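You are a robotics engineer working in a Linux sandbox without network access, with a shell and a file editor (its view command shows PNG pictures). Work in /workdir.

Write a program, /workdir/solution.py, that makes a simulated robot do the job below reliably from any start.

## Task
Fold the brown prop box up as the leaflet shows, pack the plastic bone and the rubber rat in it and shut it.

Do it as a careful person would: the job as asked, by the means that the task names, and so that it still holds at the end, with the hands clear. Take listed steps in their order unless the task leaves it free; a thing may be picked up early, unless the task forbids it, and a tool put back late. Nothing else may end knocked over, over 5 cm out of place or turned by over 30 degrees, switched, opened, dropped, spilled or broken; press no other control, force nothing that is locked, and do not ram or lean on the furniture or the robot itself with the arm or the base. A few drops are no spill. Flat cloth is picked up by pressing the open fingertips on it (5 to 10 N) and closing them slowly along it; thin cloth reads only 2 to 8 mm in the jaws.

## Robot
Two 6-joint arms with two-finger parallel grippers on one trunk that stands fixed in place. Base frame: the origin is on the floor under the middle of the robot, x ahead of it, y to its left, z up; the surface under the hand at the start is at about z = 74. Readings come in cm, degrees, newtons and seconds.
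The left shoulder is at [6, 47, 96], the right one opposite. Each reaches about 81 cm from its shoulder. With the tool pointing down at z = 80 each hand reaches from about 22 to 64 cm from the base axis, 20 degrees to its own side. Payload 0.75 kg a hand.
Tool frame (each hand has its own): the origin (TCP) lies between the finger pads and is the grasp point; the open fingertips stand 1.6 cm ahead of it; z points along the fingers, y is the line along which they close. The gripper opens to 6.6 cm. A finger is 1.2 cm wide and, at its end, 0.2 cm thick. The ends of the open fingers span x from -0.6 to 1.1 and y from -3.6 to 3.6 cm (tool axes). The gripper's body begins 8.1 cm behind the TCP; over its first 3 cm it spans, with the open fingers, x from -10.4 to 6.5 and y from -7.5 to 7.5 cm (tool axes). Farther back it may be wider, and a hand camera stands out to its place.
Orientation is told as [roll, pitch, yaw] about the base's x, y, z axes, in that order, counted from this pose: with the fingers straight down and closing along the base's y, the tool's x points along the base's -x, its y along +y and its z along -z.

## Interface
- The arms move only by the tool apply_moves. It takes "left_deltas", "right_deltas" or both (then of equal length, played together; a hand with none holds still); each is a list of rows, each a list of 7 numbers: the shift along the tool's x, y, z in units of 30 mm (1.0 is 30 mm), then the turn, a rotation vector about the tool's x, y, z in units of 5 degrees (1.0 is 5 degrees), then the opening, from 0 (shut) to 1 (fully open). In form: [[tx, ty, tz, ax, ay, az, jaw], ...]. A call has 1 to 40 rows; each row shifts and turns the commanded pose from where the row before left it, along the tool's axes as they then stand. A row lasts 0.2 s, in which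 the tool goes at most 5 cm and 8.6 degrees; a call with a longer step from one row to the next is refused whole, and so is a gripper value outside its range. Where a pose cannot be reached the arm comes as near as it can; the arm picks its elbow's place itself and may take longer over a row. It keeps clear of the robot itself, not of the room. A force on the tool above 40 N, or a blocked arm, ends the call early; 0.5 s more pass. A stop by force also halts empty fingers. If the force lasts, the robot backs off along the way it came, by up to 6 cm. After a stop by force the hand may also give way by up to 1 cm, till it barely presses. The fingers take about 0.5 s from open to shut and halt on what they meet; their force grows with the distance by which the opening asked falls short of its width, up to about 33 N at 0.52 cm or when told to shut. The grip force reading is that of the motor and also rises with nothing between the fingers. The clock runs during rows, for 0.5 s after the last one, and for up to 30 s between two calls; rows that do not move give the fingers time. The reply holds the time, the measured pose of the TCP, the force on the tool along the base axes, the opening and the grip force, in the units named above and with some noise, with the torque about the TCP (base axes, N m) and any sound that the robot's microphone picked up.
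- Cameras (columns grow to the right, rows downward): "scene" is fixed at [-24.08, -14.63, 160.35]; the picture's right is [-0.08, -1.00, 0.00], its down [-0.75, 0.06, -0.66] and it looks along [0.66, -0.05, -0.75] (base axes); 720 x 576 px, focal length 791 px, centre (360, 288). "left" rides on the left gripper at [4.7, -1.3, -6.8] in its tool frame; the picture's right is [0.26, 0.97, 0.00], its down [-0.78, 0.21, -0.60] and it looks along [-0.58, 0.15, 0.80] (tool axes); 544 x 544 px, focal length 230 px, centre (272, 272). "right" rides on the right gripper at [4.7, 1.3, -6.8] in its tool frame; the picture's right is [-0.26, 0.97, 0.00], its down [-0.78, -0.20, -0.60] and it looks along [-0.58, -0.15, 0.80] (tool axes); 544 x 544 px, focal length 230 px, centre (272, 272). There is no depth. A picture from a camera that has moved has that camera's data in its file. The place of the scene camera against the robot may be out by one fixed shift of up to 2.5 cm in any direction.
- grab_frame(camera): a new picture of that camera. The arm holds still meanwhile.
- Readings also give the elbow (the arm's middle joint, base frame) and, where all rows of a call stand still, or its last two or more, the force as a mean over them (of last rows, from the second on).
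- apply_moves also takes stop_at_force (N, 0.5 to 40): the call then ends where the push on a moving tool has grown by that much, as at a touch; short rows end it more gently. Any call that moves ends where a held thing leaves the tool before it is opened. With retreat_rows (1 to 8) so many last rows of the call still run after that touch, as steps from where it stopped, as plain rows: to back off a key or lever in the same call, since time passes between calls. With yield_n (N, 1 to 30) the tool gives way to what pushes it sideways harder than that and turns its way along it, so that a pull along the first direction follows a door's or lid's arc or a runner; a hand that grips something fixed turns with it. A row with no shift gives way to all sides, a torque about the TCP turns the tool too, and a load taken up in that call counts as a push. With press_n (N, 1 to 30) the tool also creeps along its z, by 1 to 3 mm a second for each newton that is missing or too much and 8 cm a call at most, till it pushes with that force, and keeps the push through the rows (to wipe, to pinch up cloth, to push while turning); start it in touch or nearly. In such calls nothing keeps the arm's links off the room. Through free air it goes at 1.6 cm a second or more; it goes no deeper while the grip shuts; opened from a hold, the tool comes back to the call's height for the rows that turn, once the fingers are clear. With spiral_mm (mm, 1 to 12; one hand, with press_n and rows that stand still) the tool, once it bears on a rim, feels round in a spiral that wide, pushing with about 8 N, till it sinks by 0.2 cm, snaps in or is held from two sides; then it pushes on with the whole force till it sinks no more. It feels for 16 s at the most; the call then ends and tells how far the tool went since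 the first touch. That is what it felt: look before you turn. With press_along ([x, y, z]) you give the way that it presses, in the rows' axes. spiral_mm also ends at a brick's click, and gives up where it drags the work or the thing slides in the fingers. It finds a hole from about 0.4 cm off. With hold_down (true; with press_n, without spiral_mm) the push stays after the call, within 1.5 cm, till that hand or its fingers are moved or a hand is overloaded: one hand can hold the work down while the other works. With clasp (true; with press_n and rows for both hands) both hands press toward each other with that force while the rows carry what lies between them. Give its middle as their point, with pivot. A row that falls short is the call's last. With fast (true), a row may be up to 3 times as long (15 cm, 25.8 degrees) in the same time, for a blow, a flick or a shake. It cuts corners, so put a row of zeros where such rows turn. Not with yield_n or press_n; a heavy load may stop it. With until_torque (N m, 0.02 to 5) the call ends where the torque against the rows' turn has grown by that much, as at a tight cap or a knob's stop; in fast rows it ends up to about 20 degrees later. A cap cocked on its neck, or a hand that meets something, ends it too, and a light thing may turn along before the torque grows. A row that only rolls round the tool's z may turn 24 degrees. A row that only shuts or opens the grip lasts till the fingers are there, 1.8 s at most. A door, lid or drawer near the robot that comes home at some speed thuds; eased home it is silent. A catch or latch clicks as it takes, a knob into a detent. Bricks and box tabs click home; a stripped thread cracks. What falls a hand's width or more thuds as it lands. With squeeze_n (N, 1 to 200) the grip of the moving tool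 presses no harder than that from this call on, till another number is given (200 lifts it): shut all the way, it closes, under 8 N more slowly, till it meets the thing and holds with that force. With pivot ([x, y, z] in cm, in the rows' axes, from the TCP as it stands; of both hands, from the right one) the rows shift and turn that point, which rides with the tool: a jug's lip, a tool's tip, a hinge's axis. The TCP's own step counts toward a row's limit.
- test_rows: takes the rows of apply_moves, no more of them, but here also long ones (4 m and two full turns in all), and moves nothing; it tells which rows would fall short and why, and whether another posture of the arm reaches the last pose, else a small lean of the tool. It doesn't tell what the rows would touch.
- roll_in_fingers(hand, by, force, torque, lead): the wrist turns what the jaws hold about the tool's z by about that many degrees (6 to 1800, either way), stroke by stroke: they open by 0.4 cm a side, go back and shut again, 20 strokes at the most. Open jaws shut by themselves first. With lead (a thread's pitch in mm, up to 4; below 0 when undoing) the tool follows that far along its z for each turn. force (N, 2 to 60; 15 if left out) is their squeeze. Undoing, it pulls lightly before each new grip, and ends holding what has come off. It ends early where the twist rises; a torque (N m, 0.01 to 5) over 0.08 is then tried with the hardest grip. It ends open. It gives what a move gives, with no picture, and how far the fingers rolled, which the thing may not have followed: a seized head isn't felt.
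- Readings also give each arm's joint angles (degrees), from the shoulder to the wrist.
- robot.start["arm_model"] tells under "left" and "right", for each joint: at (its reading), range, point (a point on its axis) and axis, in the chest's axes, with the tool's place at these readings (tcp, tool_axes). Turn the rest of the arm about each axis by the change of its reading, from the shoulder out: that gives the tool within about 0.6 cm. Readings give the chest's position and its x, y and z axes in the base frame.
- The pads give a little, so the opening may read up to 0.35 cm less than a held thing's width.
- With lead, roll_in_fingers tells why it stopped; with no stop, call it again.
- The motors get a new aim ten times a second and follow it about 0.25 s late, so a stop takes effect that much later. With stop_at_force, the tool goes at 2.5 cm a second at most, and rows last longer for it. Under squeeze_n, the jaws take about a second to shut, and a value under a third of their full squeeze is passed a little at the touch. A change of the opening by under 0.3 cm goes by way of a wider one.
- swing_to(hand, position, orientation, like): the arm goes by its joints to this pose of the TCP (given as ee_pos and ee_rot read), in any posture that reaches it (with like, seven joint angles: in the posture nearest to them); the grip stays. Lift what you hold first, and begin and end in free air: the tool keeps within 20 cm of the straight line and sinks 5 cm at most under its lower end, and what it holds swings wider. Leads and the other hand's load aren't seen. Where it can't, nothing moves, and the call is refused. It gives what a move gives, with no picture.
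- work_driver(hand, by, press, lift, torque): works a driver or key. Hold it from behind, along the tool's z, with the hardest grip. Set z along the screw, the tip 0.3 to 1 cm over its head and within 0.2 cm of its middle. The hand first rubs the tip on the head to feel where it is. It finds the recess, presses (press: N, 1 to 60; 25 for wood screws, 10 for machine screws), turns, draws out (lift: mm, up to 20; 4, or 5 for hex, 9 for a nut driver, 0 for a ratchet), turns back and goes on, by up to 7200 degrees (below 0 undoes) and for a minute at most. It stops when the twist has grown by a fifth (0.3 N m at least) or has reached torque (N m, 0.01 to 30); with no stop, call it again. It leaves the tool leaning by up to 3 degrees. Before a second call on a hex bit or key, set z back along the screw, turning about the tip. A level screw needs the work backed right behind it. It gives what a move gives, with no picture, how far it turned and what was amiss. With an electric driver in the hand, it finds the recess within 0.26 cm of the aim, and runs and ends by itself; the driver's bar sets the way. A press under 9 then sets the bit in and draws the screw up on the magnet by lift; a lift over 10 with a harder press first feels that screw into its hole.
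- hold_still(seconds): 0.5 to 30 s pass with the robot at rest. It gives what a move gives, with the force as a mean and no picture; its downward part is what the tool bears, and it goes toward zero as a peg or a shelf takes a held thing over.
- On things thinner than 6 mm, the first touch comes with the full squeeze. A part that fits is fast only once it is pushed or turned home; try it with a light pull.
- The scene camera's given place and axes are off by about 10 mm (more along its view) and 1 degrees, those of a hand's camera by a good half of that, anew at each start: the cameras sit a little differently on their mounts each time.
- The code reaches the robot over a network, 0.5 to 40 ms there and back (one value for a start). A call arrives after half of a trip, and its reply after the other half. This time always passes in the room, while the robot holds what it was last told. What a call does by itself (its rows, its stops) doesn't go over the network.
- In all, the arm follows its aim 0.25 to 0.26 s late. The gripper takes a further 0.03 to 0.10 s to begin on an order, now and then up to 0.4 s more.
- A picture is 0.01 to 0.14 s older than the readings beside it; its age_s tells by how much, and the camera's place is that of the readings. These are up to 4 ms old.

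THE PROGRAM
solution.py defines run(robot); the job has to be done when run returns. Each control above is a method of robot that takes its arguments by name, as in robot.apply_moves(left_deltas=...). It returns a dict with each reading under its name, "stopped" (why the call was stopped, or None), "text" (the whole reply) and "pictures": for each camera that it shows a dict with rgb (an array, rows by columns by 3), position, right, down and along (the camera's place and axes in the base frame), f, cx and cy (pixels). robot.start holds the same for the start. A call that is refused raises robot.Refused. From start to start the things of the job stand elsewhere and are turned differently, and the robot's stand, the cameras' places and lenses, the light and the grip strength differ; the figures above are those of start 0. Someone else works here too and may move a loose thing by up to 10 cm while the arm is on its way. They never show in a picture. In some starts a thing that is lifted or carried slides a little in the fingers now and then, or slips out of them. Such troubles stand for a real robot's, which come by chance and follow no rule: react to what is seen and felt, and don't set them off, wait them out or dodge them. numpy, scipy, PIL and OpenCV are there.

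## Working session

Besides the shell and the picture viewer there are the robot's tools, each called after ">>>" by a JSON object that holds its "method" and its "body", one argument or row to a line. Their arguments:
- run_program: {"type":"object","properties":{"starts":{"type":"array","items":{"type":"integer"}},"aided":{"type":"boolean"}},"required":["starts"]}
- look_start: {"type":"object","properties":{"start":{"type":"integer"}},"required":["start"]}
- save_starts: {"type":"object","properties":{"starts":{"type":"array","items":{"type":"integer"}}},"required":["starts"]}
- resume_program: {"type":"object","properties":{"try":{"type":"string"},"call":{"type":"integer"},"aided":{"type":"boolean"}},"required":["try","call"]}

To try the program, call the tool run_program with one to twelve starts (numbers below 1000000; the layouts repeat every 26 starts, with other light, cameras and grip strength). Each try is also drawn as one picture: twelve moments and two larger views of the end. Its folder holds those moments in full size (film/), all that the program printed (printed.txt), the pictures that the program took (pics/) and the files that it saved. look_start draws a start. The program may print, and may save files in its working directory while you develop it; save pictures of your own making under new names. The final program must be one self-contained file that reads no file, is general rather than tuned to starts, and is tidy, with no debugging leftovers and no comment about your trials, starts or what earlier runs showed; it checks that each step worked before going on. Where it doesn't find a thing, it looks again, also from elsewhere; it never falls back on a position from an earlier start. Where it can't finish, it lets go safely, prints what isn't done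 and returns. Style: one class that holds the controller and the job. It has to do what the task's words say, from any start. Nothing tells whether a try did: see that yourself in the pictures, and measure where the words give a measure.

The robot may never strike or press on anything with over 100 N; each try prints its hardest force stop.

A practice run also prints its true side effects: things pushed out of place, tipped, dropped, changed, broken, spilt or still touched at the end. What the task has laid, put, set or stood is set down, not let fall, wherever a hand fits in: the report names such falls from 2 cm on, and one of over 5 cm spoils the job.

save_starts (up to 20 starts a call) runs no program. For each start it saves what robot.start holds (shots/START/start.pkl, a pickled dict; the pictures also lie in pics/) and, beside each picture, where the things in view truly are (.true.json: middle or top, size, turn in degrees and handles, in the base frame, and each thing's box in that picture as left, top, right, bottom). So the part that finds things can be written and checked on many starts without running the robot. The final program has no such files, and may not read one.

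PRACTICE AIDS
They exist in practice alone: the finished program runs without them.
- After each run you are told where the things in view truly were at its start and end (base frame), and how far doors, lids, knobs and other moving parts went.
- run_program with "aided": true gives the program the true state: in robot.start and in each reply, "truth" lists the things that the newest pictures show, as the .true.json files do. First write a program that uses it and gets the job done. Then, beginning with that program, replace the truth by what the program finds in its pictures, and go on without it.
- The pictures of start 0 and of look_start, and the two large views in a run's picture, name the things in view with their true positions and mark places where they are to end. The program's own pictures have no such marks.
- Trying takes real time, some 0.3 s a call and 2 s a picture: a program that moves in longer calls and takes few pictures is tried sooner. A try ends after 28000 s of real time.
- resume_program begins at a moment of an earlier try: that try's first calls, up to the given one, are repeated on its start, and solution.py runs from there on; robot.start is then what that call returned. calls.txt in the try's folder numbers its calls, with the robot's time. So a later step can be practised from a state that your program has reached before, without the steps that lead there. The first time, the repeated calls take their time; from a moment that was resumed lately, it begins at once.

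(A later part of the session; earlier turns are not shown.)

```bash
cd /workdir; ls fin; wc -l fin/*.py; cat b.sh; cat fin/x2.py; cat fin/z_dev.py
```

```text
a_geom.py
b_vision.py
c_room.py
d_ways.py
e_steps.py
f_core.py
g_plan.py
h_fold.py
i_pack.py
j_run.py
x1.py
x2.py
x3.py
z_dev.py
   303 fin/a_geom.py
   272 fin/b_vision.py
    78 fin/c_room.py
    59 fin/d_ways.py
   335 fin/e_steps.py
   393 fin/f_core.py
   222 fin/g_plan.py
   331 fin/h_fold.py
   169 fin/i_pack.py
    57 fin/j_run.py
     9 fin/x1.py
     2 fin/x2.py
    28 fin/x3.py
    75 fin/z_dev.py
  2333 total
#!/bin/sh
cat fin/[a-y]_*.py fin/z_dev.py fin/$1.py > solution.py; python3 -c "import solution"
def run(robot):
    Dev(robot).go(verbose={8:2,13:2,14:1,15:1,16:2})


# ================================================================ development only
import pickle, time, os, traceback
cv2.setNumThreads(1)
np.set_printoptions(precision=2, suppress=True, linewidth=200)
STD=('clock','ee_pos','ee_rot','force','torque','grip_width','grip_force','joint angles','elbow','chest position','chest axes','mean force')
def V(v,d=1): return '('+','.join(f'{x+0:.{d}f}' for x in np.round(v,d)+0.)+')'
def short(n): return ''.join(w[0] for w in n.split())
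class Dev(BoxJob):
    cap=2100
    def __init__(s,robot):
        super().__init__(robot); s.out=open('log.txt','w'); s.calls=0; s.T={}; s.shots=[]; s.verbose=0; s.told={}; s.note(robot.start); s.t0=time.time()
    def say(s,*a): print(f'#{s.calls}',*a,file=s.out,flush=True)
    def note(s,r):
        for t in r.get('truth',[]): s.T[t['name'].replace('brown prop box ','')]=t
    def call(s,control,**k):
        if s.reply['clock']>s.cap: raise StopIteration
        r=super().call(control,**k); s.calls+=1; s.note(r)
        extra=[l for l in r['text'].split('\n') if l.split(':')[0].replace('left_','').replace('right_','') not in STD and 'allow a turn' not in l and 'stops so far' not in l]
        extra=' '.join(extra).replace('stopped: ','').replace('the force on the tool passed its limit','F').replace(' hand','').replace('out of reach, approached as far as the arm can','OUT').split('(the readings')[0].split('; the commanded')[0]
        if extra: s.say('  !',extra[:330],*[V(s.here(h,True).p) for h in HANDS if h+'_deltas' in k])
        return r
    def shoot(s,camera):
        r=s.robot.grab_frame(camera=camera); s.calls+=1; s.note(r); s.seen=[t['name'].replace('brown prop box ','') for t in r.get('truth',[])]
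        shot=(camera,r['pictures'][camera],None if camera=='scene' else read_joints(camera,s.reply)); s.shot_no=s.calls
        pic={k:v for k,v in shot[1].items() if k!='rgb'}; pic['rgb']=cv2.imencode('.png',shot[1]['rgb'])[1]
        pickle.dump(dict(shot=(camera,pic,shot[2]),state=s.state.copy(),doubt=s.doubt.astype(np.float64),colours=dict(s.colours),T=dict(s.T),items=dict(s.items)),open(f'shot{s.calls:03d}.pkl','wb'))
        return shot
    def fit(s,view,folds,prior):
        r=fit_box(view,folds,prior); s.fits.append(r); s.scanned=np.flatnonzero(np.diag(prior)[6:]>16); return r
    def errors(s):
        b=s.T.get('brown prop box'); f=s.state[STATE['folds']]; sd=s.spread('folds'); x=s.state[STATE['box']]
        e='' if not b else 'e'+V([*(x[:2]-b['centre'][:2]),wrap(x[2]-b['yaw']-180)])
        tr=lambda n:s.T[n]['now'] if n in s.T else np.nan
        return V(x,0)+e+' '+' '.join(f"{short(n)}={f[i]:.0f}~{sd[i]:.0f}"+(f'/{tr(n):.0f}' if n in s.T else '') for i,n in enumerate(NAMES) if i in s.scanned or abs(f[i]-tr(n))>5)
    def update(s,shot,**k):
        s.scanned=[]; s.fits=[]; ok=super().update(shot,**k)
        s.say('  look',shot[0][0],'ok' if ok else 'BAD',*[f'{r[2]}:{r[3]:.2f}' for r in s.fits],s.errors()); return ok
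    def sight(s,name,shot,middle,half):
        ok=super().sight(name,shot,middle,half); t=s.T.get(name)
        s.say('  sight',name,ok,V(s.items[name]) if ok else '',V([*(s.items[name][:2]-t['centre'][:2]),wrap(s.items[name][2]-t['yaw'],180)]) if ok and t else ''); return ok
    def drag(s,goal): s.say(' drag',V(s.state[66:69],0),'->',V(goal,0)); super().drag(goal)
    def stroke(s,f,a,sq,dip,**k):
        r=super().stroke(f,a,sq,dip,**k); s.say(f' stroke {a:.0f} sq{sq:.0f}',V(f.along[:2],0),f.slant,f.corner,'peak',r and round(r)); return r
    def overbend(s,f,a,*k): s.say(f' overbend {a:.0f}'); return super().overbend(f,a,*k)
    def plan_carry(s,name,*a,**k):
        r=super().plan_carry(name,*a,**k); s.say(' carry',name,f'{r[0]:.1f}',r[1],*([V(r[2],0),V(r[3][0].R[:,2])] if r[1] else [])); return r
    def move(s,hand,*ways,**k):
        r=super().move(hand,*ways,**k)
        if s.verbose:
            h=s.here(hand,True); p=h.p; s.say('   ',hand[0],V(p),'e'+V(p-ways[-1].p),'r'+V(rotvec(h.R@ways[-1].R.T)),f'j{ways[-1].jaw:.1f}',f'w{s.width(hand):.1f}','F'+V(s.frame()[1].T@s.reply[hand+'_force'],0),s.spy())
        return r
    def spy(s):
        if not s.T or s.verbose<2: return ''
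        s.note(s.robot.grab_frame(camera='scene')); s.calls+=1; now={short(n):round(s.T[n]['now']) for n in NAMES if n in s.T and 'now' in s.T[n]}; b=s.T['brown prop box']; x=s.state[66:69]
        o=' '.join(f'{k}={v}' for k,v in now.items() if abs(v-s.told.get(k,0))>2); s.told.update({k:v for k,v in now.items() if abs(v-s.told.get(k,0))>2})
        return o+' B'+V([*((b['centre'][:2]-x[:2])@s.frame()[1][:2,:2]),wrap(b['yaw']+180-x[2])])
    def store(s):
        d={k:v for k,v in s.__dict__.items() if k not in('robot','reply','out','steps','margins','fits','last_fit','verbose','last','verb','t0')}; d['arms']={h:vars(a) for h,a in s.arms.items()}
        d['lenses']={h:{k:(x if k in('f','centre','hidden','axes','eye') else None) for k,x in vars(a).items()} for h,a in s.lenses.items()}
        pickle.dump(d,open(f'state{s.calls}.pkl','wb'))
    def load(s,f):
        s.__dict__.update(pickle.load(open(f,'rb'))); s.arms={h:Arm(**a) for h,a in s.arms.items()}; s.lenses={h:View(**{'small_card':None,**a}) for h,a in s.lenses.items()}
    def perform(s,title,work):
        i=[t for t,_,_ in s.stages()].index(title); s.verbose=s.verb.get(i,0); s.say(f'== {i} {title} t={s.reply["clock"]:.0f} real={time.time()-s.t0:.0f}'); s.store()
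        if i>s.last: raise StopIteration
        work(); s.verbose=0
    def setback(s,title,trouble): s.say('== SETBACK',title,str(trouble)[:200]); s.verbose=0
    def go(s,last=99,verbose={}):
        s.last,s.verb=last,verbose
        try: s.run()
        except StopIteration: pass
        except Exception as e: s.say('== FAIL',traceback.format_exc()[-900:])
        s.say('== END',f't={s.reply["clock"]:.0f} real={time.time()-s.t0:.0f}',s.lid_is_shut(),list(s.packed))
```

```bash
cd /workdir; cat fin/h_fold.py
```

```text
    # ------------------------------------------------------------ folding with one hand

    def seat(self, flap, inside, angle, width, roll, press):
        """Set the inner fingertip on the card and the outer one beside the panel's edge."""
        origin, frame = self.frame()
        beyond = .3 * unit((origin + frame @ flap.hinge - SHOULDER['right']) * [1, 1, 0]) @ frame
        self.approach('right', *(flap.way(inside, z, roll, width).shifted(beyond) for z in (7, flap.length * sin(angle) + 1.5, 1.2)))
        self.move('right', flap.way(inside, .2, roll, width, press=3, rows=3), flap.way(inside, .2, roll, width, press=press, rows=4))

    def stroke(self, flap, angle, squeeze, dip, top=42, on_to=0, hold=4):
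        """Pinch the panel's edge and roll the hand, so that friction lifts it.  Gives the angle reached, or None if it slips."""
        flap = flap.toed(4)
        inside = max(-2.4, flap.length * cos(angle) + .85 + .25 * (angle > 12) - OPEN)
        level = (dip - np.degrees(.22 / flap.span(inside, 0, angle))) * (angle < 20)
        width, way = flap.span(inside, level, angle), partial(flap.way, inside, .2)
        self.seat(flap, inside, angle, min(OPEN, width + 1), level, PINCHING[0][2])
        pinch = [way(level + roll, width, width - bite, press, inward=inward) for roll, bite, press, inward in PINCHING]
        self.move('right', way(level, width, width, PINCHING[0][2], 3), *pinch, squeeze_n=8)
        place = inside + (angle < 28) * max(0, width - self.width('right') - .15)       # the card may have slid under the inner finger
        roll, peak, ways, eased = level + PINCHING[-1][0], angle, [], 19
        caught = angle > 28 or self.reply['right_grip_force'] > 3

        def against(a, roll, bite, press):
            return way(roll, flap.gap(place, roll, a), flap.gap(place, roll, a) - bite, press)

        if caught:
            for roll in np.linspace(roll + 3, top, int(top / 4)):
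                peak = roll + np.degrees(np.arcsin(min(.95, sin(angle) - place * sin(roll) / flap.length)))
                width = flap.span(place, roll, peak)
                ways.append(way(roll, width, width - 1.5, np.interp(roll, [20, 42], [26, 22]), inward=6))
            self.move('right', *ways, squeeze_n=squeeze)
            caught = self.reply['right_grip_force'] > 3 or peak > top + 35
        if caught:
            if on_to > peak > top + 40:
                self.move('right', *(against(a, top, .3, eased) for a in np.linspace(peak, on_to, 8)), squeeze_n=22, learn=False)
                peak = on_to
            self.wait(hold)
        rest = max(angle, .55 * (peak - 25))
        wide, half = min(OPEN, flap.gap(place, 0, rest) + 1.2), roll / 2 * (peak <= 90)
        if peak > 90:
            back = [against(a, np.interp(a, [rest, 90, peak], [0, 5, top]), -.3, eased) for a in np.linspace(peak, rest, 12)[1:]]
        else:
            back = [way(roll - 1, width, press=15), way(roll - 2, wide, press=14, rows=4), way(half, wide, press=10)]
        self.move('right', *back, way(half, wide, press=10, rows=2), flap.way(inside, 1.2, half, wide, rows=3),
                  flap.way(inside, 7, 0, wide), learn=False)
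        return peak if caught else None

    def overbend(self, flap, angle, schedule, hold):
        """Bend a half-raised panel far beyond upright and hold it there, so that it springs back to upright."""
        inside, press = max(-4.3, flap.length * cos(angle) - 5.8), schedule[0][2]
        wide = min(OPEN, flap.gap(inside, 0, angle) + 1)
        self.seat(flap, inside, angle, wide, 0, press)
        angles, rolls, presses = np.array([(angle, 0, press)] + [row for row in schedule if row[0] > angle + 4]).T

        def against(a, bite, share):
            roll = np.interp(a, angles, rolls)
            width = flap.gap(inside, roll, a)
            return flap.way(inside, .2, roll, width, width - bite, share * np.interp(a, angles, presses))

        sweep = np.linspace(angle, angles[-1], int((angles[-1] - angle) / 5) + 2)
        self.move('right', *(against(a, .2, 1) for a in sweep), squeeze_n=30, learn=False)
        self.wait(hold)
        self.move('right', *(against(a, 0, .8) for a in sweep[::-2] if a > .6 * angles[-1] - 14),
                  flap.way(inside, .2, 0, wide, press=press / 2, rows=3), learn=False)
        self.move('right', flap.way(inside, 1, 0, wide, rows=3), flap.way(inside, 7, 0, wide))
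        return angles[-1]

    def sprung_back(self, name, before, peak, spread=5):
        """A crease has been bent to `peak`, if all went well; otherwise it is as before."""
        hoped = max(before, .62 * (peak - 12))
        self.disturbed()
        self.expect(name, .35 * before + .65 * hoped, max(spread, (hoped - before) / 3))

    def crease(self, name, goal, enough, schedule):
        """Work a panel up until it stands at `goal` by itself."""
        slips = overbends = 0
        for _ in range(12):
            flap, = self.arrange(name, Flap.outlooks)
            angle = self.angle(name)
            if angle < 55:
                peak = self.stroke(flap, angle, 15 if angle < 28 else 11, DIPS[slips], on_to=min(125, 1.67 * goal + 20))
            else:
                peak, overbends = self.overbend(flap, angle, schedule, 7 + 6 * overbends), overbends + 1
            slips += peak is None
            self.sprung_back(name, angle, peak or 30, 9)
            for ear in (other for other in NAMES if PANELS[other][0] == name and angle >= 55):
                self.expect(ear, self.angle(ear) - 2, 4.5)
            if self.angle(name) < 28:
                self.locate('right', flap.side_looks())
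                self.fresh = None
            self.locate('right', flap.outlooks())
            if self.angle(name) >= goal or slips == len(DIPS) or overbends == 2:
                break
        if self.angle(name) < enough:
            raise Stuck(f'the {name} does not stay up')

    def turn_ear(self, name):
        """Sweep an ear in, past its place, until it stays across the end of the tray."""
        for attempt in range(5):
            second = bool(self.angle(name) > 24)
            ear = self.arrange(name, lambda *ears: ears[second].outlooks())[second]
            ear = replace(ear, wall=self.angle(PANELS[name][0]))
            angle, peak = self.angle(name), ear.sweep[-1][1] + 5 * max(0, attempt - 1) * second
            start = angle if second else angle - 14
            self.approach('right', *(ear.astride(start, z) for z in (8.5, 6, 1.5)), ear.way(start, 1, wider=3))
            self.move('right', ear.way(start, press=3, rows=3, wider=3), ear.way(start, press=11, rows=3, wider=3))
            self.move('right', *(ear.way(a, press=11, wider=max(0, angle - a) / 5) for a in np.linspace(start, peak, int((peak - start) / 6))),
                      squeeze_n=15, learn=False)
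            self.wait(6 if second else .5)
            rest = .6 * (peak - 14) - 4
            self.move('right', *(ear.way(a, press=6) for a in np.linspace(peak, rest, 5)), ear.way(rest, press=4.5, rows=2, wider=1),
                      ear.way(rest, 1.2, rows=3, wider=1), ear.way(rest, 8, wider=1), learn=False)
            self.sprung_back(name, angle, peak - 10)
            self.disturbed(.5, 4)
            self.locate('right', replace(ear, sweep=EAR_SWEEPS[1]).outlooks())
            if self.angle(name) > 73 - 3 * max(0, attempt - 1):
                return
        raise Stuck(f'the {name} does not stay in')

    def inner_slope(self):
        """The angle from the top of the front wall to the free edge of the inner wall."""
        inner = self.angle('inner wall')
        return self.angle('wall top') + atan2(4.58 * sin(inner), .68 + 4.58 * cos(inner))

    def lift_inner_edge(self):
        """Raise the edge of the inner wall just enough for a finger to get under it."""
        for dip in DIPS:
            flap, = self.arrange('inner wall', Flap.outlooks)
            lifted = self.stroke(flap, max(0, self.inner_slope()), 12, dip, top=30, hold=3) is not None
            self.disturbed()
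            for name in ('wall top', 'inner wall'):
                self.expect(name, self.angle(name) + 3 * lifted, 3.5)
            self.locate('right', flap.outlooks())
            if self.inner_slope() >= (7 if lifted else 11):
                return
        if self.inner_slope() < 4:
            raise Stuck('the inner wall cannot be lifted')

    # ------------------------------------------------------------ folding with both hands

    def hold(self, hand, way, press):
        self.travel(hand, way.raised(11))
        self.touch_down(hand, replace(way, push=-press * UP))
        self.disturbed(.3, 1)

    def bend_wall_top(self):
        """With the front wall held flat, bend the inner wall up at the crease on top of the front wall."""
        for goal in (7, 12, 16):
            if self.inner_slope() < goal:
                self.lift_inner_edge()
            left, holder = self.arrange('wall top', Across.front_outlooks)
            self.hold('right', holder, 25)
            self.locate('left', left.front_outlooks())
            start = self.inner_slope()
            self.move('left', left.front((22, 7), 46, 2.5), left.front((21, 2), 46, 2.5), left.front((20, .2), 46, 2.5, push=(0, -2), rows=4))
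            self.move('left', *map(left.under_inner_wall, np.r_[0, np.linspace(min(start, 42), 42, 4)]), learn=False)
            for places in (TOP_BENDING[:3], TOP_BENDING[3:]):
                self.move('left', *(left.under_inner_wall(*place) for place in places), learn=False)
            self.wait(5)
            self.move('left', left.under_inner_wall(90), left.under_inner_wall(60), left.front((20, 3), 50, 3.5),
                      left.front((20, 8), 46, 3.5), learn=False)
            self.lift_off('right')
            self.sprung_back('wall top', start, 96)
            self.expect('inner wall', 15, 4)
            self.locate('left', left.front_outlooks())
            if self.inner_slope() > 40:
                return
        raise Stuck('the top of the front wall does not bend')

    def lift_front_wall(self, left):
        """Pull the front wall up by the inner wall, far enough for the fingers to get behind it."""
        for _ in range(3):
            if self.angle('front wall') > 13:
                return
            grip = partial(left.round_inner_wall, top=self.inner_slope())
            wall = self.angle('front wall')
            self.move('left', grip(wall, width=3.2, out=8), grip(wall, width=3.2, out=4))
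            self.move('left', grip(wall, width=3.2), grip(wall, width=0, rows=5), grip(wall, width=0, rows=3), squeeze_n=25, learn=False)
            self.move('left', *(grip(a, width=0, lift=min(6, a / 3)) for a in (max(wall, 10), 20, 30, 36)))
            self.wait(3)
            self.move('left', grip(22, width=0), grip(22, width=3.2, rows=4), grip(22, width=3.2, out=5))
            self.disturbed(.3, 1)
            self.expect('front wall', 15, 7)
            self.locate('left', left.front_outlooks())
        if self.angle('front wall') < 10:
            raise Stuck('the front wall does not come up')

    def roll_in(self, left):
        """Stand the front wall up and turn the inner wall down over the ears."""
        wall = self.angle('front wall')
        if wall < 38:
            self.move('left', left.front((17.3, 8), 30), left.front((16, 3.5), 42), left.front((15, 1.2), 50))
            for angles in ((wall - 5, wall + 5, wall + 15), (max(48, wall + 20), 60), (72, 80, 86)):
                self.move('left', *map(left.under_front_wall, angles))
            self.wait(3)
            self.move('left', left.under_front_wall(65), left.under_front_wall(45, .5), left.rolling_in(0, 1.5))
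        else:
            self.move('left', left.rolling_in(0, 4), left.rolling_in(0, 1.5))
        for stage in range(len(ROLLING) - 1):
            self.move('left', *map(left.rolling_in, np.linspace(stage, stage + 1, 6)[stage > 0:]), squeeze_n=40, learn=False)
        self.move('left', left.front((8.85, .1), 6, 3.3, push=(-2, -5), rows=5), left.front((8.85, 0), 6, 3.3, push=(-2, -7), rows=3), learn=False)
        for width, jaw, press in ((2.4, 2.4, 4), (1.7, 1.6, 3), (1.1, .8, 0), (1, 0, 0)):
            self.move('left', left.front((8.85, .1), 5, width, jaw, (0, -press), 5), learn=False)
        self.move('left', left.front((9, .6), 5, 1.3, 0, rows=2), left.front((9.6, .8), 5, 2.6, rows=4), learn=False)

    def pull_home(self, left):
        """Squeeze the rolled wall at its foot and pull it down until its tabs click into the base."""
        self.move('left', left.front((9.6, .9), 1, 2.6, rows=3))
        for squeeze, pulls in ((10, (16,)), (33, (15, 28, 10, 30))):
            self.move('left', left.front((8.85, .9), 1, 1, .8, rows=5), left.front((8.85, .9), 1, 1, 0, rows=5), squeeze_n=squeeze, learn=False)
            for pull in pulls:
                if self.heard.count('click') < 2:
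                    self.move('left', left.front((8.85, .7), 1, 1, 0, (0, -pull), 5), learn=False)
        self.move('left', left.front((8.85, .9), 1, 1, 0, rows=3), left.front((9.6, 1), 2, 2.6, rows=4), left.front((9.6, 7.5), 6, 2.6))

    def press_rim(self):
        """Press the top of the rolled wall flat."""
        way, = self.arrange('wall rim', lambda way: [way.raised(8)])
        self.move('right', way.raised(5), way.raised(1))
        for press in (5, 15, 25):
            self.move('right', replace(way, push=-press * UP, rows=4), learn=False)
        self.lift_off('right', 8)
        self.disturbed(.5, 1.5)
        self.locate('right', [way.raised(8)])

    def roll_front_wall(self):
        for _ in range(3):
            left, holder = self.arrange('front wall', Across.front_outlooks)
            self.hold('right', holder, 25)
            self.locate('left', left.front_outlooks())
            if self.angle('front wall') < 78:
                self.lift_front_wall(left)
                self.roll_in(left)
            else:
                self.move('left', left.front((9.6, 8), 3, 2.8), left.front((9.6, 4), 2, 2.8))
            self.pull_home(left)
            self.lift_off('right')
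            self.disturbed(.6, 1.5)
            locked = 'click' in self.heard
            for name, angle, spread in (('front wall', 89, 12), ('wall top', 82, 6), ('inner wall', 97, 12), ('left side', 90, 3),
                                        ('right side', 90, 3), ('left front ear', 90, 4), ('right front ear', 90, 4)):
                self.expect(name, angle, 1.5 if locked else spread)
            self.locate('left', left.front_outlooks())
            if self.angle('front wall') > 78:
                self.press_rim()
                if 'click' in self.heard:
                    self.expect('wall top', 92, 2)
                    self.expect('inner wall', 88, 2)
                    self.locked = True
                    return
        raise Stuck('the tabs of the front wall do not lock')

    def raise_back_wall(self):
        """With the base held down, swing the lid up by its flap, which creases the back wall."""
        for _ in range(3):
            right, holder = self.arrange('back wall', lambda right, _: right.flap_outlooks(self.angle('back wall'), self.angle('lid flap')))
            if 'left' not in self.studied:
                self.study('left', 5)
            self.hold('left', holder, 20)
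            start = self.angle('back wall') + self.angle('lid')
            self.locate('right', right.flap_outlooks(start, self.angle('lid flap')))
            grip = partial(right.round_lid_flap, flap=self.angle('lid flap'))
            self.move('right', grip(start, width=3.5, out=7), grip(start, width=3.5, out=3))
            self.move('right', grip(start, width=3.5), grip(start, width=0, rows=5), grip(start, width=0), squeeze_n=15, learn=False)
            for rises in ((8, 16), (24, 35), (50, 65), (80,)):
                self.move('right', *(grip(max(rise, start), width=0, lift=1) for rise in rises))
            self.wait(3)
            self.move('right', grip(60, width=0), grip(40, width=0), grip(40, width=3.5, rows=4), grip(40, width=3.5, out=5))
            self.lift_off('left')
            self.disturbed(.6, 1.5)
            self.expect('back wall', 22, 8)
            self.expect('lid', 3, 4.5)
            self.locate('right', right.flap_outlooks(30, self.angle('lid flap')))
            if self.angle('back wall') + self.angle('lid') > 18:
                return
        raise Stuck('the back wall does not come up')

    def lid_is_shut(self):
        return self.angle('back wall') + self.angle('lid') > 168

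    def press_lid(self, right):
        self.move('right', right.on_lid(5.7, 7), right.on_lid(5.6, 12), learn=False)
        self.wait(10)
        self.move('right', right.on_lid(5.9, rows=3), right.on_lid(7, rows=3), right.on_lid(14), right.over_lid())

    def check_lid(self):
        """Look at the lid after it has had time to spring open, and keep the posture that explains the picture best."""
        self.wait(8)
        self.disturbed(1, 2.5)
        shot, before, results = self.shoot('right'), (self.state, self.doubt), []
        for posture in LID_POSTURES:
            self.state, self.doubt = (x.copy() for x in before)
            for name, belief in zip(('back wall', 'lid', 'lid flap'), posture):
                self.expect(name, *belief)
            fits = self.update(shot, slack=0)
            results.append((self.agreement(shot) + 20 * fits, fits, self.state, self.doubt))
        _, fits, self.state, self.doubt = max(results, key=lambda result: result[0])
        if not fits:
            self.find_box('right')

    def shut(self):
        """Hold the front wall, swing the lid over, tuck its flap in behind the wall and press it home."""
        for _ in range(3):
            right, left = self.arrange('lid', lambda right, _: right.lid_outlooks())
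            self.locate('left', [replace(left.on_wall_top(11, 4), jaw=OPEN)])
            self.move('left', left.on_wall_top(8, 2.5), left.on_wall_top(5.6, 1.2))
            self.move('left', left.on_wall_top(5.55, -.1, rows=4))
            self.move('left', left.on_wall_top(5.2, press=3, rows=3), left.on_wall_top(5.2, press=20, rows=5))
            self.disturbed(.3, 1)
            self.locate('right', right.lid_outlooks())
            wall, lid = self.angle('back wall'), self.angle('lid')
            behind = right.behind_lid(wall, lid, 13, -65, push=0, off=4)
            self.travel('right', right.between((-36, 24), -40))
            self.move('right', right.between((min(-33, behind.p[1] - 4), behind.p[2] + 2), -65), behind)
            for ways in right.closing(wall, lid, self.angle('lid flap')):
                self.move('right', *ways, squeeze_n=40, learn=False)
            self.move('left', left.on_wall_top(5.2, rows=4), left.on_wall_top(5.6, 1.5, rows=3), left.on_wall_top(11, 7))
            self.move('right', right.tucking(8, 8.4, (0, -5), 1.2), learn=False)
            self.press_lid(right)
            for name in ('back wall', 'lid', 'left back ear', 'right back ear'):
                self.expect(name, 90, 2)
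            self.park('left')
            self.check_lid()
            if 158 < self.angle('back wall') + self.angle('lid') < 173:
                self.travel('right', right.on_lid(13))
                self.press_lid(right)
                self.check_lid()
            if self.lid_is_shut():
                return
        raise Stuck('the lid does not stay shut')
```

```bash
cd /workdir; cat fin/e_steps.py
```

```text
# ---------------------------------------------------------------- how each fold is made

@dataclass
class Flap:
    """Folding with one hand: a fingertip holds the card down inside the crease while the other works the panel."""
    hinge: np.ndarray
    out: np.ndarray
    length: float
    along: np.ndarray
    slant: float
    corner: int

    def way(self, inside, z, roll, width, jaw=None, press=0, rows=1, inward=0):
        """The inner fingertip at (inside, z) from the crease, the outer one `width` from it and `roll` higher."""
        closing = self.out * cos(roll) + UP * sin(roll)
        fingers = (self.out * sin(roll) - UP * cos(roll)) * cos(self.slant) + self.along * sin(self.slant)
        tool = aim(fingers, -self.corner * np.sign(cross(closing, fingers) @ self.along) * closing)
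        return Way(self.hinge + self.out * inside + UP * z + closing * width / 2, tool,
                   np.clip(width if jaw is None else jaw, 0, OPEN), -press * UP - inward * self.out, rows, (1.1 if self.corner > 0 else -.6, 0, 1.7))

    def toed(self, angle):
        """Turned so that the outer fingertip meets the panel's edge with its low corner first."""
        return replace(self, out=self.out * cos(angle) - self.along * sin(angle), along=self.along * cos(angle) + self.out * sin(angle))

    def span(self, inside, roll, angle):
        """The opening at which the outer finger meets the panel's free edge."""
        return (self.length * polar(angle) - [inside, HALF_CARD]) @ polar(roll)

    def gap(self, inside, roll, angle):
        """The opening at which the outer finger meets the panel anywhere."""
        face = np.linspace(0, self.length)[:, None] * polar(angle) + HALF_CARD * polar(angle - 90) - [inside, .1]
        height = face @ polar(roll + 90)
        return np.clip((face @ polar(roll) - .06 * height)[height > min(0, height.max() - .01)].max(), .3, OPEN)

    def outlooks(self):
        return [self.way(inside, 9, 0, OPEN) for inside in (-1.5, 2)]

    def side_looks(self):
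        """Poses from which even a slight rise of the panel shows."""
        return [self.way(inside, 8, roll, OPEN).shifted(aside * self.along) for inside in (3, 6, 9) for roll in (0, -15) for aside in (0, -5, 5)]


# The two sweeps of an ear: the inner fingertip's distance and bearing from the corner, by how much the
# jaws lead the ear at some of its angles, the slants that serve, and the ear's first and last angle
EAR_SWEEPS = ((4.8, 170, ((0, 70), (25, 8)), (0, 10, -10, 20), (-14, 74)),
              (4.6, 242, ((33, 60, 100, 145), (22, 32, 25, 5)), (20, 10, 27), (33, 150)))
EAR_CARD = {name: np.vstack([surface_samples(name, .2) + z * UP for z in (-HALF_CARD, HALF_CARD)]) for name in NAMES if 'ear' in name}


@dataclass
class Ear:
    """Turning an ear in: one fingertip holds the base down and the other sweeps round it."""
    name: str
    sweep: tuple
    slant: float
    flip: int
    wall: float = 85

    def way(self, angle, z=.2, press=0, rows=1, wider=0):
        distance, bearing, lead = self.sweep[:3]
        mirror = vec(1 if 'left' in self.name else -1, 1 if 'front' in self.name else -1, 1)
        anchor = mirror * vec(*(distance * polar(bearing) + [8.15, 8.33]), 0)
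        card, width = panel_point(self.name, EAR_CARD[self.name], {self.name: angle, PANELS[self.name][0]: self.wall}), 5
        for _ in range(2):
            roll = max(4.5, np.degrees(.25 / max(width, 2)))
            closing, side, up = (about(2, angle + np.interp(angle, *lead)) @ about(1, -roll) @ about(0, -self.slant)).T * mirror
            foot = anchor + .6 * abs(side[2]) * UP
            sideways, outward, height = np.array([side, closing, up]) @ (card - foot - .3 * UP).T
            width = (outward - .07 * height - 4 * np.max([0 * height, -height, abs(sideways) - .6 - .39 * height], 0)).max()
        width = np.clip(width + wider, 0, OPEN)
        return Way(foot + z * UP + closing * width / 2, aim(-up, self.flip * closing), width, -press * UP, rows)

    def astride(self, angle, z):
        """Above the start of a sweep, moved out so that the outer finger is well clear of the ear."""
        way = self.way(angle, z, wider=OPEN)
        return way.shifted(self.flip * way.R[:, 1] * np.clip(self.way(angle).jaw + 1.3 - OPEN, 0, None))

    def outlooks(self):
        return [self.way(angle, 9.5, wider=OPEN) for angle in (self.sweep[-1][0], 70)]


@dataclass
class Across:
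    """Poses for work across the box, given by y and z; the hand rolls about the box's x axis."""
    x: float = 0
    flip: int = -1
    slant: float = 0

    def between(self, point, roll, width=0, jaw=None, push=(0, 0), rows=1):
        """By the point between the fingertips."""
        up = vec(-sin(self.slant), *(cos(self.slant) * polar(90 - roll)))
        return Way(vec(self.x, *point), aim(-up, self.flip * vec(0, *polar(180 - roll))),
                   np.clip(width if jaw is None else jaw, 0, OPEN), vec(0, *push), rows)

    def front(self, point, roll, width=0, *more, **named):
        """By the fingertip on the front wall's side."""
        return self.between(point + width / 2 * polar(180 - roll), roll, width, *more, **named)

    # The front wall, in three pieces: the wall itself, its narrow top, and the inner wall

    def front_outlooks(self, *_):
        return [self.between((y, z), roll, OPEN) for y, z, roll in ((20.5, 11, 35), (18, 12, 35), (17, 12.5, 45))]

    def under_inner_wall(self, angle, radius=3.9):
        roll, hinge = np.interp(angle, [45, 95], [46, 56]), vec(13.56, HALF_CARD) + HALF_CARD * polar(angle - 90)
        point = hinge + (5.2 * polar(angle) - (5.2 - radius) * polar(90 - roll) if angle < 90 - roll else radius * polar(angle))
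        point += max(0, .2 - point[1]) / cos(roll) * polar(90 - roll)
        push = 12 / radius * min(1, angle / 15) * polar(angle + 90) - [0, 2 * (angle < 12)]
        return self.front(point, roll, np.interp(angle, [45, 80], [2.5, 3.5]), push=push, rows=2)

    def round_inner_wall(self, wall, top, width, out=0, lift=0, rows=2):
        roll = max(-5, 85 - top - wall)
        point = vec(8.67, HALF_CARD) + 5.1 * polar(wall) + (2.8 + out) * polar(90 - roll)
        return self.between(point, roll, width, push=lift * polar(wall + 90), rows=rows)

    def under_front_wall(self, wall, off=0):
        point = vec(8.67, HALF_CARD) + (.3 + off) * polar(wall - 90) + 4 * polar(wall)
        return self.front(np.maximum(point, .4), 50, push=3 * (off == 0) * polar(wall + 90), rows=2)

    def rolling_in(self, stage, off=0):
        """One finger behind the front wall, the other turning the inner wall down into the tray."""
        wall, top, inner, depth, roll, *push = (np.interp(stage, range(len(ROLLING)), column) for column in ROLLING.T)
        total, width = wall + top + inner, 4.3
        point = panel_point('inner wall', (0, 14.24 + depth, -HALF_CARD), {'front wall': wall, 'wall top': top, 'inner wall': inner})[1:]
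        point += (off + np.interp(total, [100, 150, 200], [.2, .15, 0])) * polar(total - 90)
        if stage >= 3:
            foot = vec(8.67, HALF_CARD) + HALF_CARD * polar(wall - 90) - point
            to_face = np.linalg.solve(np.array([polar(-roll), polar(wall)]).T, foot)[0]
            width = max(to_face, (foot + 4.9 * polar(wall)) @ (polar(-roll) - .07 * polar(90 - roll)), .9)
        return self.between(point + width / 2 * polar(-roll), roll, width, push=push)

    def on_wall_top(self, z, out=0, press=0, rows=1):
        return self.between(vec(8.82 + out, z) - .55 * polar(48), 48, 1.1, push=(0, -press), rows=rows)

    # The back wall, the lid and its flap

    def round_lid_flap(self, rise, flap, width, out=0, lift=0, rows=2):
        """Round the flap; with `lift` the hand also pulls the lid taut, so that only the back wall's crease bends."""
        flap -= .15 * rise
        point = lid_point(.9 * rise, .1 * rise, 16.29) + (1.5 + out) * polar(180 - rise - flap)
        return self.between(point, rise + flap - 90, width, push=lift * (polar(90 - rise) + 5 * polar(180 - rise)), rows=rows)

    def flap_outlooks(self, rise, flap):
        return [self.round_lid_flap(rise, flap, OPEN, out) for out in (10, 8)]

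    def lid_outlooks(self):
        return [self.between((y, z), roll, OPEN) for y, z, roll in ((-14, 22, -30), (-20, 24, -35), (-28, 25, -40))]

    def behind_lid(self, wall, lid, along, roll, width=0, push=1.5, off=.2, rows=2):
        point = lid_point(wall, lid, along) + off * polar(270 - wall - lid) + (width / 2 + .1) * polar(-roll)
        return self.between(point, roll, width, push=push * polar(90 - wall - lid), rows=rows)

    def tucking(self, slope, y, push, below=2.3):
        """The front finger at y, `below` the flap's crease; the rear one on the lid, which stands at this slope."""
        point = vec(y, 5.05 + 16.29 * sin(slope) - below)
        roll = min(np.arange(-50, 30, .25), key=lambda r: abs((point + 6.69 * polar(180 - r) + [8.9, -5.05]) @ polar(90 + slope) - .2))
        return self.front(point, roll, OPEN, push=push, rows=3)

    def closing(self, wall, lid, flap):
        """The poses that swing the lid over, hook its flap in and lead it down, in groups."""
        along = 11 + 2.2 * cos(flap) / sin(flap)
        rising = zip(np.linspace(wall, 87, 5), lid + vec(0, 2, 5, 8, 11), np.linspace(13, 14.4, 5))
        return [[self.behind_lid(*place, -65, push=1.5 * (i > 0)) for i, place in enumerate(rising)],
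                [self.behind_lid(88, max(35, lid + 20), 13, -55)],
                [self.behind_lid(88, 47, along, -50), self.behind_lid(88, 47, along, -50, OPEN, rows=5),
                 self.behind_lid(87, 55, along, -18, OPEN)],
                [self.tucking(32, 5.4, (-1, -1)), self.tucking(25, 6.3, (-1.5, -1))],
                [self.tucking(19, 6.9, (-2, -1)), self.tucking(15, 7.1, (-2, -1))],
                [self.tucking(12, 7.3, (-2, -2)), self.tucking(9, 7.6, (-1, -2), 2)]]

    def on_lid(self, z, press=0, rows=4):
        return self.between((5.6, z), -14, OPEN, push=(0, -press), rows=rows)

    def over_lid(self):
        return self.between((5, 20), -14, OPEN)


# the panel's angle, the hand's roll and its press
WALL_BENDING = ((85, 5, 14), (100, 25, 14), (120, 36, 16), (140, 36, 18), (153, 32, 20))
WING_BENDING = ((85, 8, 12), (100, 26, 13), (125, 36, 14), (150, 35, 15), (168, 22, 16))
# The hand's roll, the jaws' bite, and the push downward and towards the crease, as a panel's edge is pinched
PINCHING = ((0, .3, 21, 0), (.4, .6, 21, 1), (.8, .9, 21, 2), (1.2, 1.2, 22, 3), (1.8, 1.5, 23, 3), (2.6, 1.7, 24, 4), (3.6, 1.8, 25, 5), (5, 1.8, 26, 6))
DIPS = (-1, -1.8, 0, -2.8, -1, 1, -1.8)     # changes of the hand's roll, tried in turn where a panel's edge is not caught
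# The inner wall's angle and the finger's distance from the crease: close in and sliding outward, it bends the top crease alone
TOP_BENDING = ((46, 2), (60, 2.1), (75, 2.4), (90, 2.7), (105, 3), (118, 3.3))
# Back wall, lid and flap (angle, spread) with the lid shut, ajar, upright and fallen back
LID_POSTURES = (((88, 2), (92, 5), (86, 3)), ((80, 8), (70, 12), (70, 35)), ((45, 14), (55, 14), (60, 35)), ((25, 10), (20, 12), (60, 35)))
# front wall, wall top, inner wall; the finger's place on the inner wall; the hand's roll; its push along y and z
ROLLING = np.array([(42, 52, 1, 2.6, 48, 0, 0), (52, 62, 3, 2.6, 50, -1, -1), (62, 70, 5, 2.6, 52, -2, -1.5),
                    (74, 72, 5, 2.6, 54, -4, -1), (81, 77, 5, 2.7, 48, -4, -2.5), (83, 88, 7, 2.8, 38, -3, -4),
                    (85, 93, 14, 3.1, 28, -3, -5), (89, 96, 30, 3.3, 19, -3, -6), (90, 97, 46, 4, 12, -3, -5)])


def lid_point(wall, lid, along):
    return vec(-8.65, HALF_CARD) + 4.9 * polar(180 - wall) + along * polar(180 - wall - lid)


# ---------------------------------------------------------------- the steps, and what room each needs

class Role:
    """The ways in which one hand can do its part of a step; each option is (means, key poses, merit)."""

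    def __init__(self, hand, options, reach=57):
        self.hand, self.reach = hand, reach
        self.means, groups, self.merits = zip(*options)
        self.ways = [way for group in groups for way in group]
        self.starts = np.cumsum([0] + [len(group) for group in groups[:-1]])
        self.tcps, self.tools = np.array([w.tcp for w in self.ways]), np.array([w.R for w in self.ways])


class Step:
    """The hands' roles, the folds made before, and the points of the blank that need the table under them."""

    def __init__(self, roles, folds, support=()):
        self.roles, self.support = roles, np.array([(x, y) for x in (-6.5, 6.5) for y in (-7, 7)] + list(support))
        card = box_points(fold_vector(folds))[:, :2]
        self.outline = np.array([panel_point(name, (*corner, 0), folds) for name in NAMES for corner in PANELS[name][3]])
        low = [centre[:2] + radius * polar(a) for role in roles for way in role.ways
               for centre, radius in zip(*hand_balls(way.tcp, way.R, way.jaw)) if centre[2] - radius < 3.2 for a in range(0, 360, 60)]
        self.footprint, self.zone = cKDTree(card), cKDTree(np.vstack([card] + low))


def clearance(way, obstacles):
    """How far a hand, but for its fingertips, stays from the points in a tree."""
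    centres, radii = hand_balls(way.tcp, way.R, way.jaw)
    return (obstacles.query(centres)[0] - radii).min()


def raised_card(folds):
    points = box_points(folds)
    return np.vstack([points[points[:, 2] > 1], 99 * UP])


def flap_role(hinge, out, length, slants, rolls=(-4, 12, 28, 42)):
    flaps = [Flap(vec(*hinge, 0), vec(*out, 0), length, side * vec(out[1], out[0], 0), slant, corner)
             for side in (1, -1) for slant in slants for corner in (1, -1)]
    return Role('right', [(f, [f.way(-1, .3, roll, 6) for roll in rolls] + [f.way(-4, .3, 0, 6), f.way(-2, 9, 0, 6)],
                           .15 * f.corner - .02 * f.slant) for f in flaps], 54)


def ear_role(name, sweep):
    ears = [Ear(name, sweep, slant, flip) for slant in sweep[3] for flip in (1, -1)]
    return Role('right', [(e, e.outlooks()[:1] + [e.way(a) for a in np.linspace(*sweep[-1], 4)], -.2 * sweep[3].index(e.slant))
                          for e in ears])


def holder_role(hand, point, tilts, azimuths, others, folds):
    """Shut fingertips that hold the blank down at a point, clear of the card and of the other hand's poses."""
    card, options = cKDTree(raised_card(fold_vector(folds))), []
    for tilt, azimuth, yaw in product(tilts, azimuths, range(0, 360, 30)):
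        tool = aim(lean(azimuth, tilt), vec(*polar(yaw), 0))
        way = Way(vec(*point), tool, 0, tip=(.25 - .6 * np.clip(8 * tool[2, 0], -1, 1), 0, 1.68))
        room = min(gap_between([way], others) - 1.5, clearance(way, card) - .5)
        if room > 0:
            options.append((way, [way, way.raised(10)], .3 * min(room, 2) - .01 * tilt))
    return Role(hand, sorted(options, key=lambda option: -option[2])[:30])


def grasp_role(hand):
    """Grasps of a thing that lies along the x axis."""
    options = []
    for roll, slant in product(range(-24, 25, 12), range(-50, 51, 10)):
        way = Way(vec(0, 0, .3 + 1.2 * abs(sin(roll)) + .6 * abs(sin(slant))), about(0, roll) @ about(1, slant) @ DOWN, 5.6)
        options.append((way, [way, way.raised(9)], -.002 * roll ** 2 - .02 * abs(slant)))
    return Role(hand, options, 59.5)


def wall_pinches(folds):
    """Poses with the fingers on either side of a raised side wall."""
    ways = []
    for (name, x), y, slant, flip in product((('left side', 1), ('right side', -1)), (-2, 2), range(-30, 31, 15), (1, -1)):
        angle = folds[INDEX[name]]
        up = vec(x * cos(angle), 0, sin(angle))
        if angle > 60:
            ways.append(Way(vec(8.15 * x, y, HALF_CARD) + 2.8 * up, aim(vec(0, sin(slant), 0) - cos(slant) * up, vec(flip, 0, 0)), 4))
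    return ways


def blank_presses():
    """Poses with both open fingertips on the flat blank."""
    return [Way(vec(0, y, .2), about(2, yaw) @ about(1, slant) @ DOWN, tip=(.25 + .85 * np.sign(slant), 0, 1.68))
            for y, yaw, slant in product((0, -4.5, 5, -21), range(0, 360, 30), range(-28, 29, 14))]


def tray_margin(pose):
    """How far a thing in the tray is from where the lid's wings and flap come down."""
    x, y = item_points(pose).T
    return min((4.7 - abs(x)).min(), (y + 6).min(), (3.6 - y).min())


def plan_steps():
    """All steps in their order."""
    steps, folds, left = {}, {}, Across()

    def add(name, roles, result, support=()):
        steps[name] = Step(roles, dict(folds), support)
        folds.update(result)

    for name, x in (('right side', -1), ('left side', 1)):
        add(name, [flap_role((8.15 * x, 0), (x, 0), 4.9, (10, 16))], {name: 85}, [(13 * x, 0)])
    for name in ('left front ear', 'right front ear', 'left back ear', 'right back ear'):
        add(name, [ear_role(name, sweep) for sweep in EAR_SWEEPS], {name: 78})
    add('inner wall', [flap_role((0, 13.56), (0, 1), 5.22, (12, 17), (-4, 12, 28))], {}, [(0, 19.5)])

    lifter = Across(-3)
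    lifting = [lifter.front((21, 3), 46, 2.5), lifter.front((22, 9), 46, 2.5), lifter.under_inner_wall(5),
               *(lifter.under_inner_wall(*place) for place in TOP_BENDING[::2])]
    add('wall top', [Role('left', [(lifter, lifting, 0)]),
                     holder_role('right', (0, 10.8, .2), (30, 36), (75, 90, 105), lifting, folds)], {'wall top': 52}, [(-3, 20.5)])
    rolling = [left.round_inner_wall(0, 52, 3.2, 8), left.round_inner_wall(0, 52, 3.2), left.round_inner_wall(35, 52, 0),
               left.under_front_wall(15), left.under_front_wall(88), left.front((8.8, .2), 2, 3.3)]
    rolling += [left.rolling_in(stage) for stage in (0, 3, 6, 8)]
    add('front wall', [Role('left', [(left, rolling, 0)], 59),
                       holder_role('right', (0, -5, .2), (15, 22, 28), range(0, 181, 30), rolling, folds)],
        {'front wall': 90, 'wall top': 90, 'inner wall': 90}, [(0, 13)])
    pressing = [Way(vec(0, 7.95, 5.3), aim(lean(60, tilt), vec(flip, 0, 0)), 0) for tilt in (18, 10) for flip in (1, -1)]
    add('wall rim', [Role('right', [(way, [way, way.raised(7)], -.1 * (i // 2)) for i, way in enumerate(pressing)])], {})

    for name, x in (('left lid wing', 1), ('right lid wing', -1)):
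        add(name, [flap_role((7.7 * x, -23.3), (x, 0), 3.98, (12, 18))], {name: 95}, [(12 * x, -23.3), (0, -28)])
    add('lid flap', [flap_role((0, -29.84), (0, -1), 4.05, (12, 18))], {'lid flap': 70}, [(0, -34.5)])

    hands = [Across(0, flip, slant) for flip in (1, -1) for slant in (0, 10)]
    raising = Role('right', [(a, [a.round_lid_flap(rise, 70, 0) for rise in (0, 30, 60, 80)]
                              + [a.round_lid_flap(rise, 70, 3.5, 7) for rise in (0, 40)], -.02 * a.slant) for a in hands], 59)
    add('back wall', [raising, holder_role('left', (-1, 2.2, .2), (25, 31, 37), (-85, -70, -55, -40), raising.ways[:2], folds)],
        {'back wall': 28})
    holding = [Across(-5).on_wall_top(5.2), Across(-5).on_wall_top(11, 4)]
    hands = [Across(2.5, -1, slant) for slant in (10, 5)]
    shutting = [(a, [a.between((-35, 20), -45), a.behind_lid(28, 0, 14, -65, off=4), a.on_lid(5.6)]
                 + [group[-1] for group in a.closing(28, 0, 70)], .03 * a.slant) for a in hands]
    add('lid', [Role('right', shutting, 59), Role('left', [(Across(-5), holding, 0)])], {})
    return steps
```

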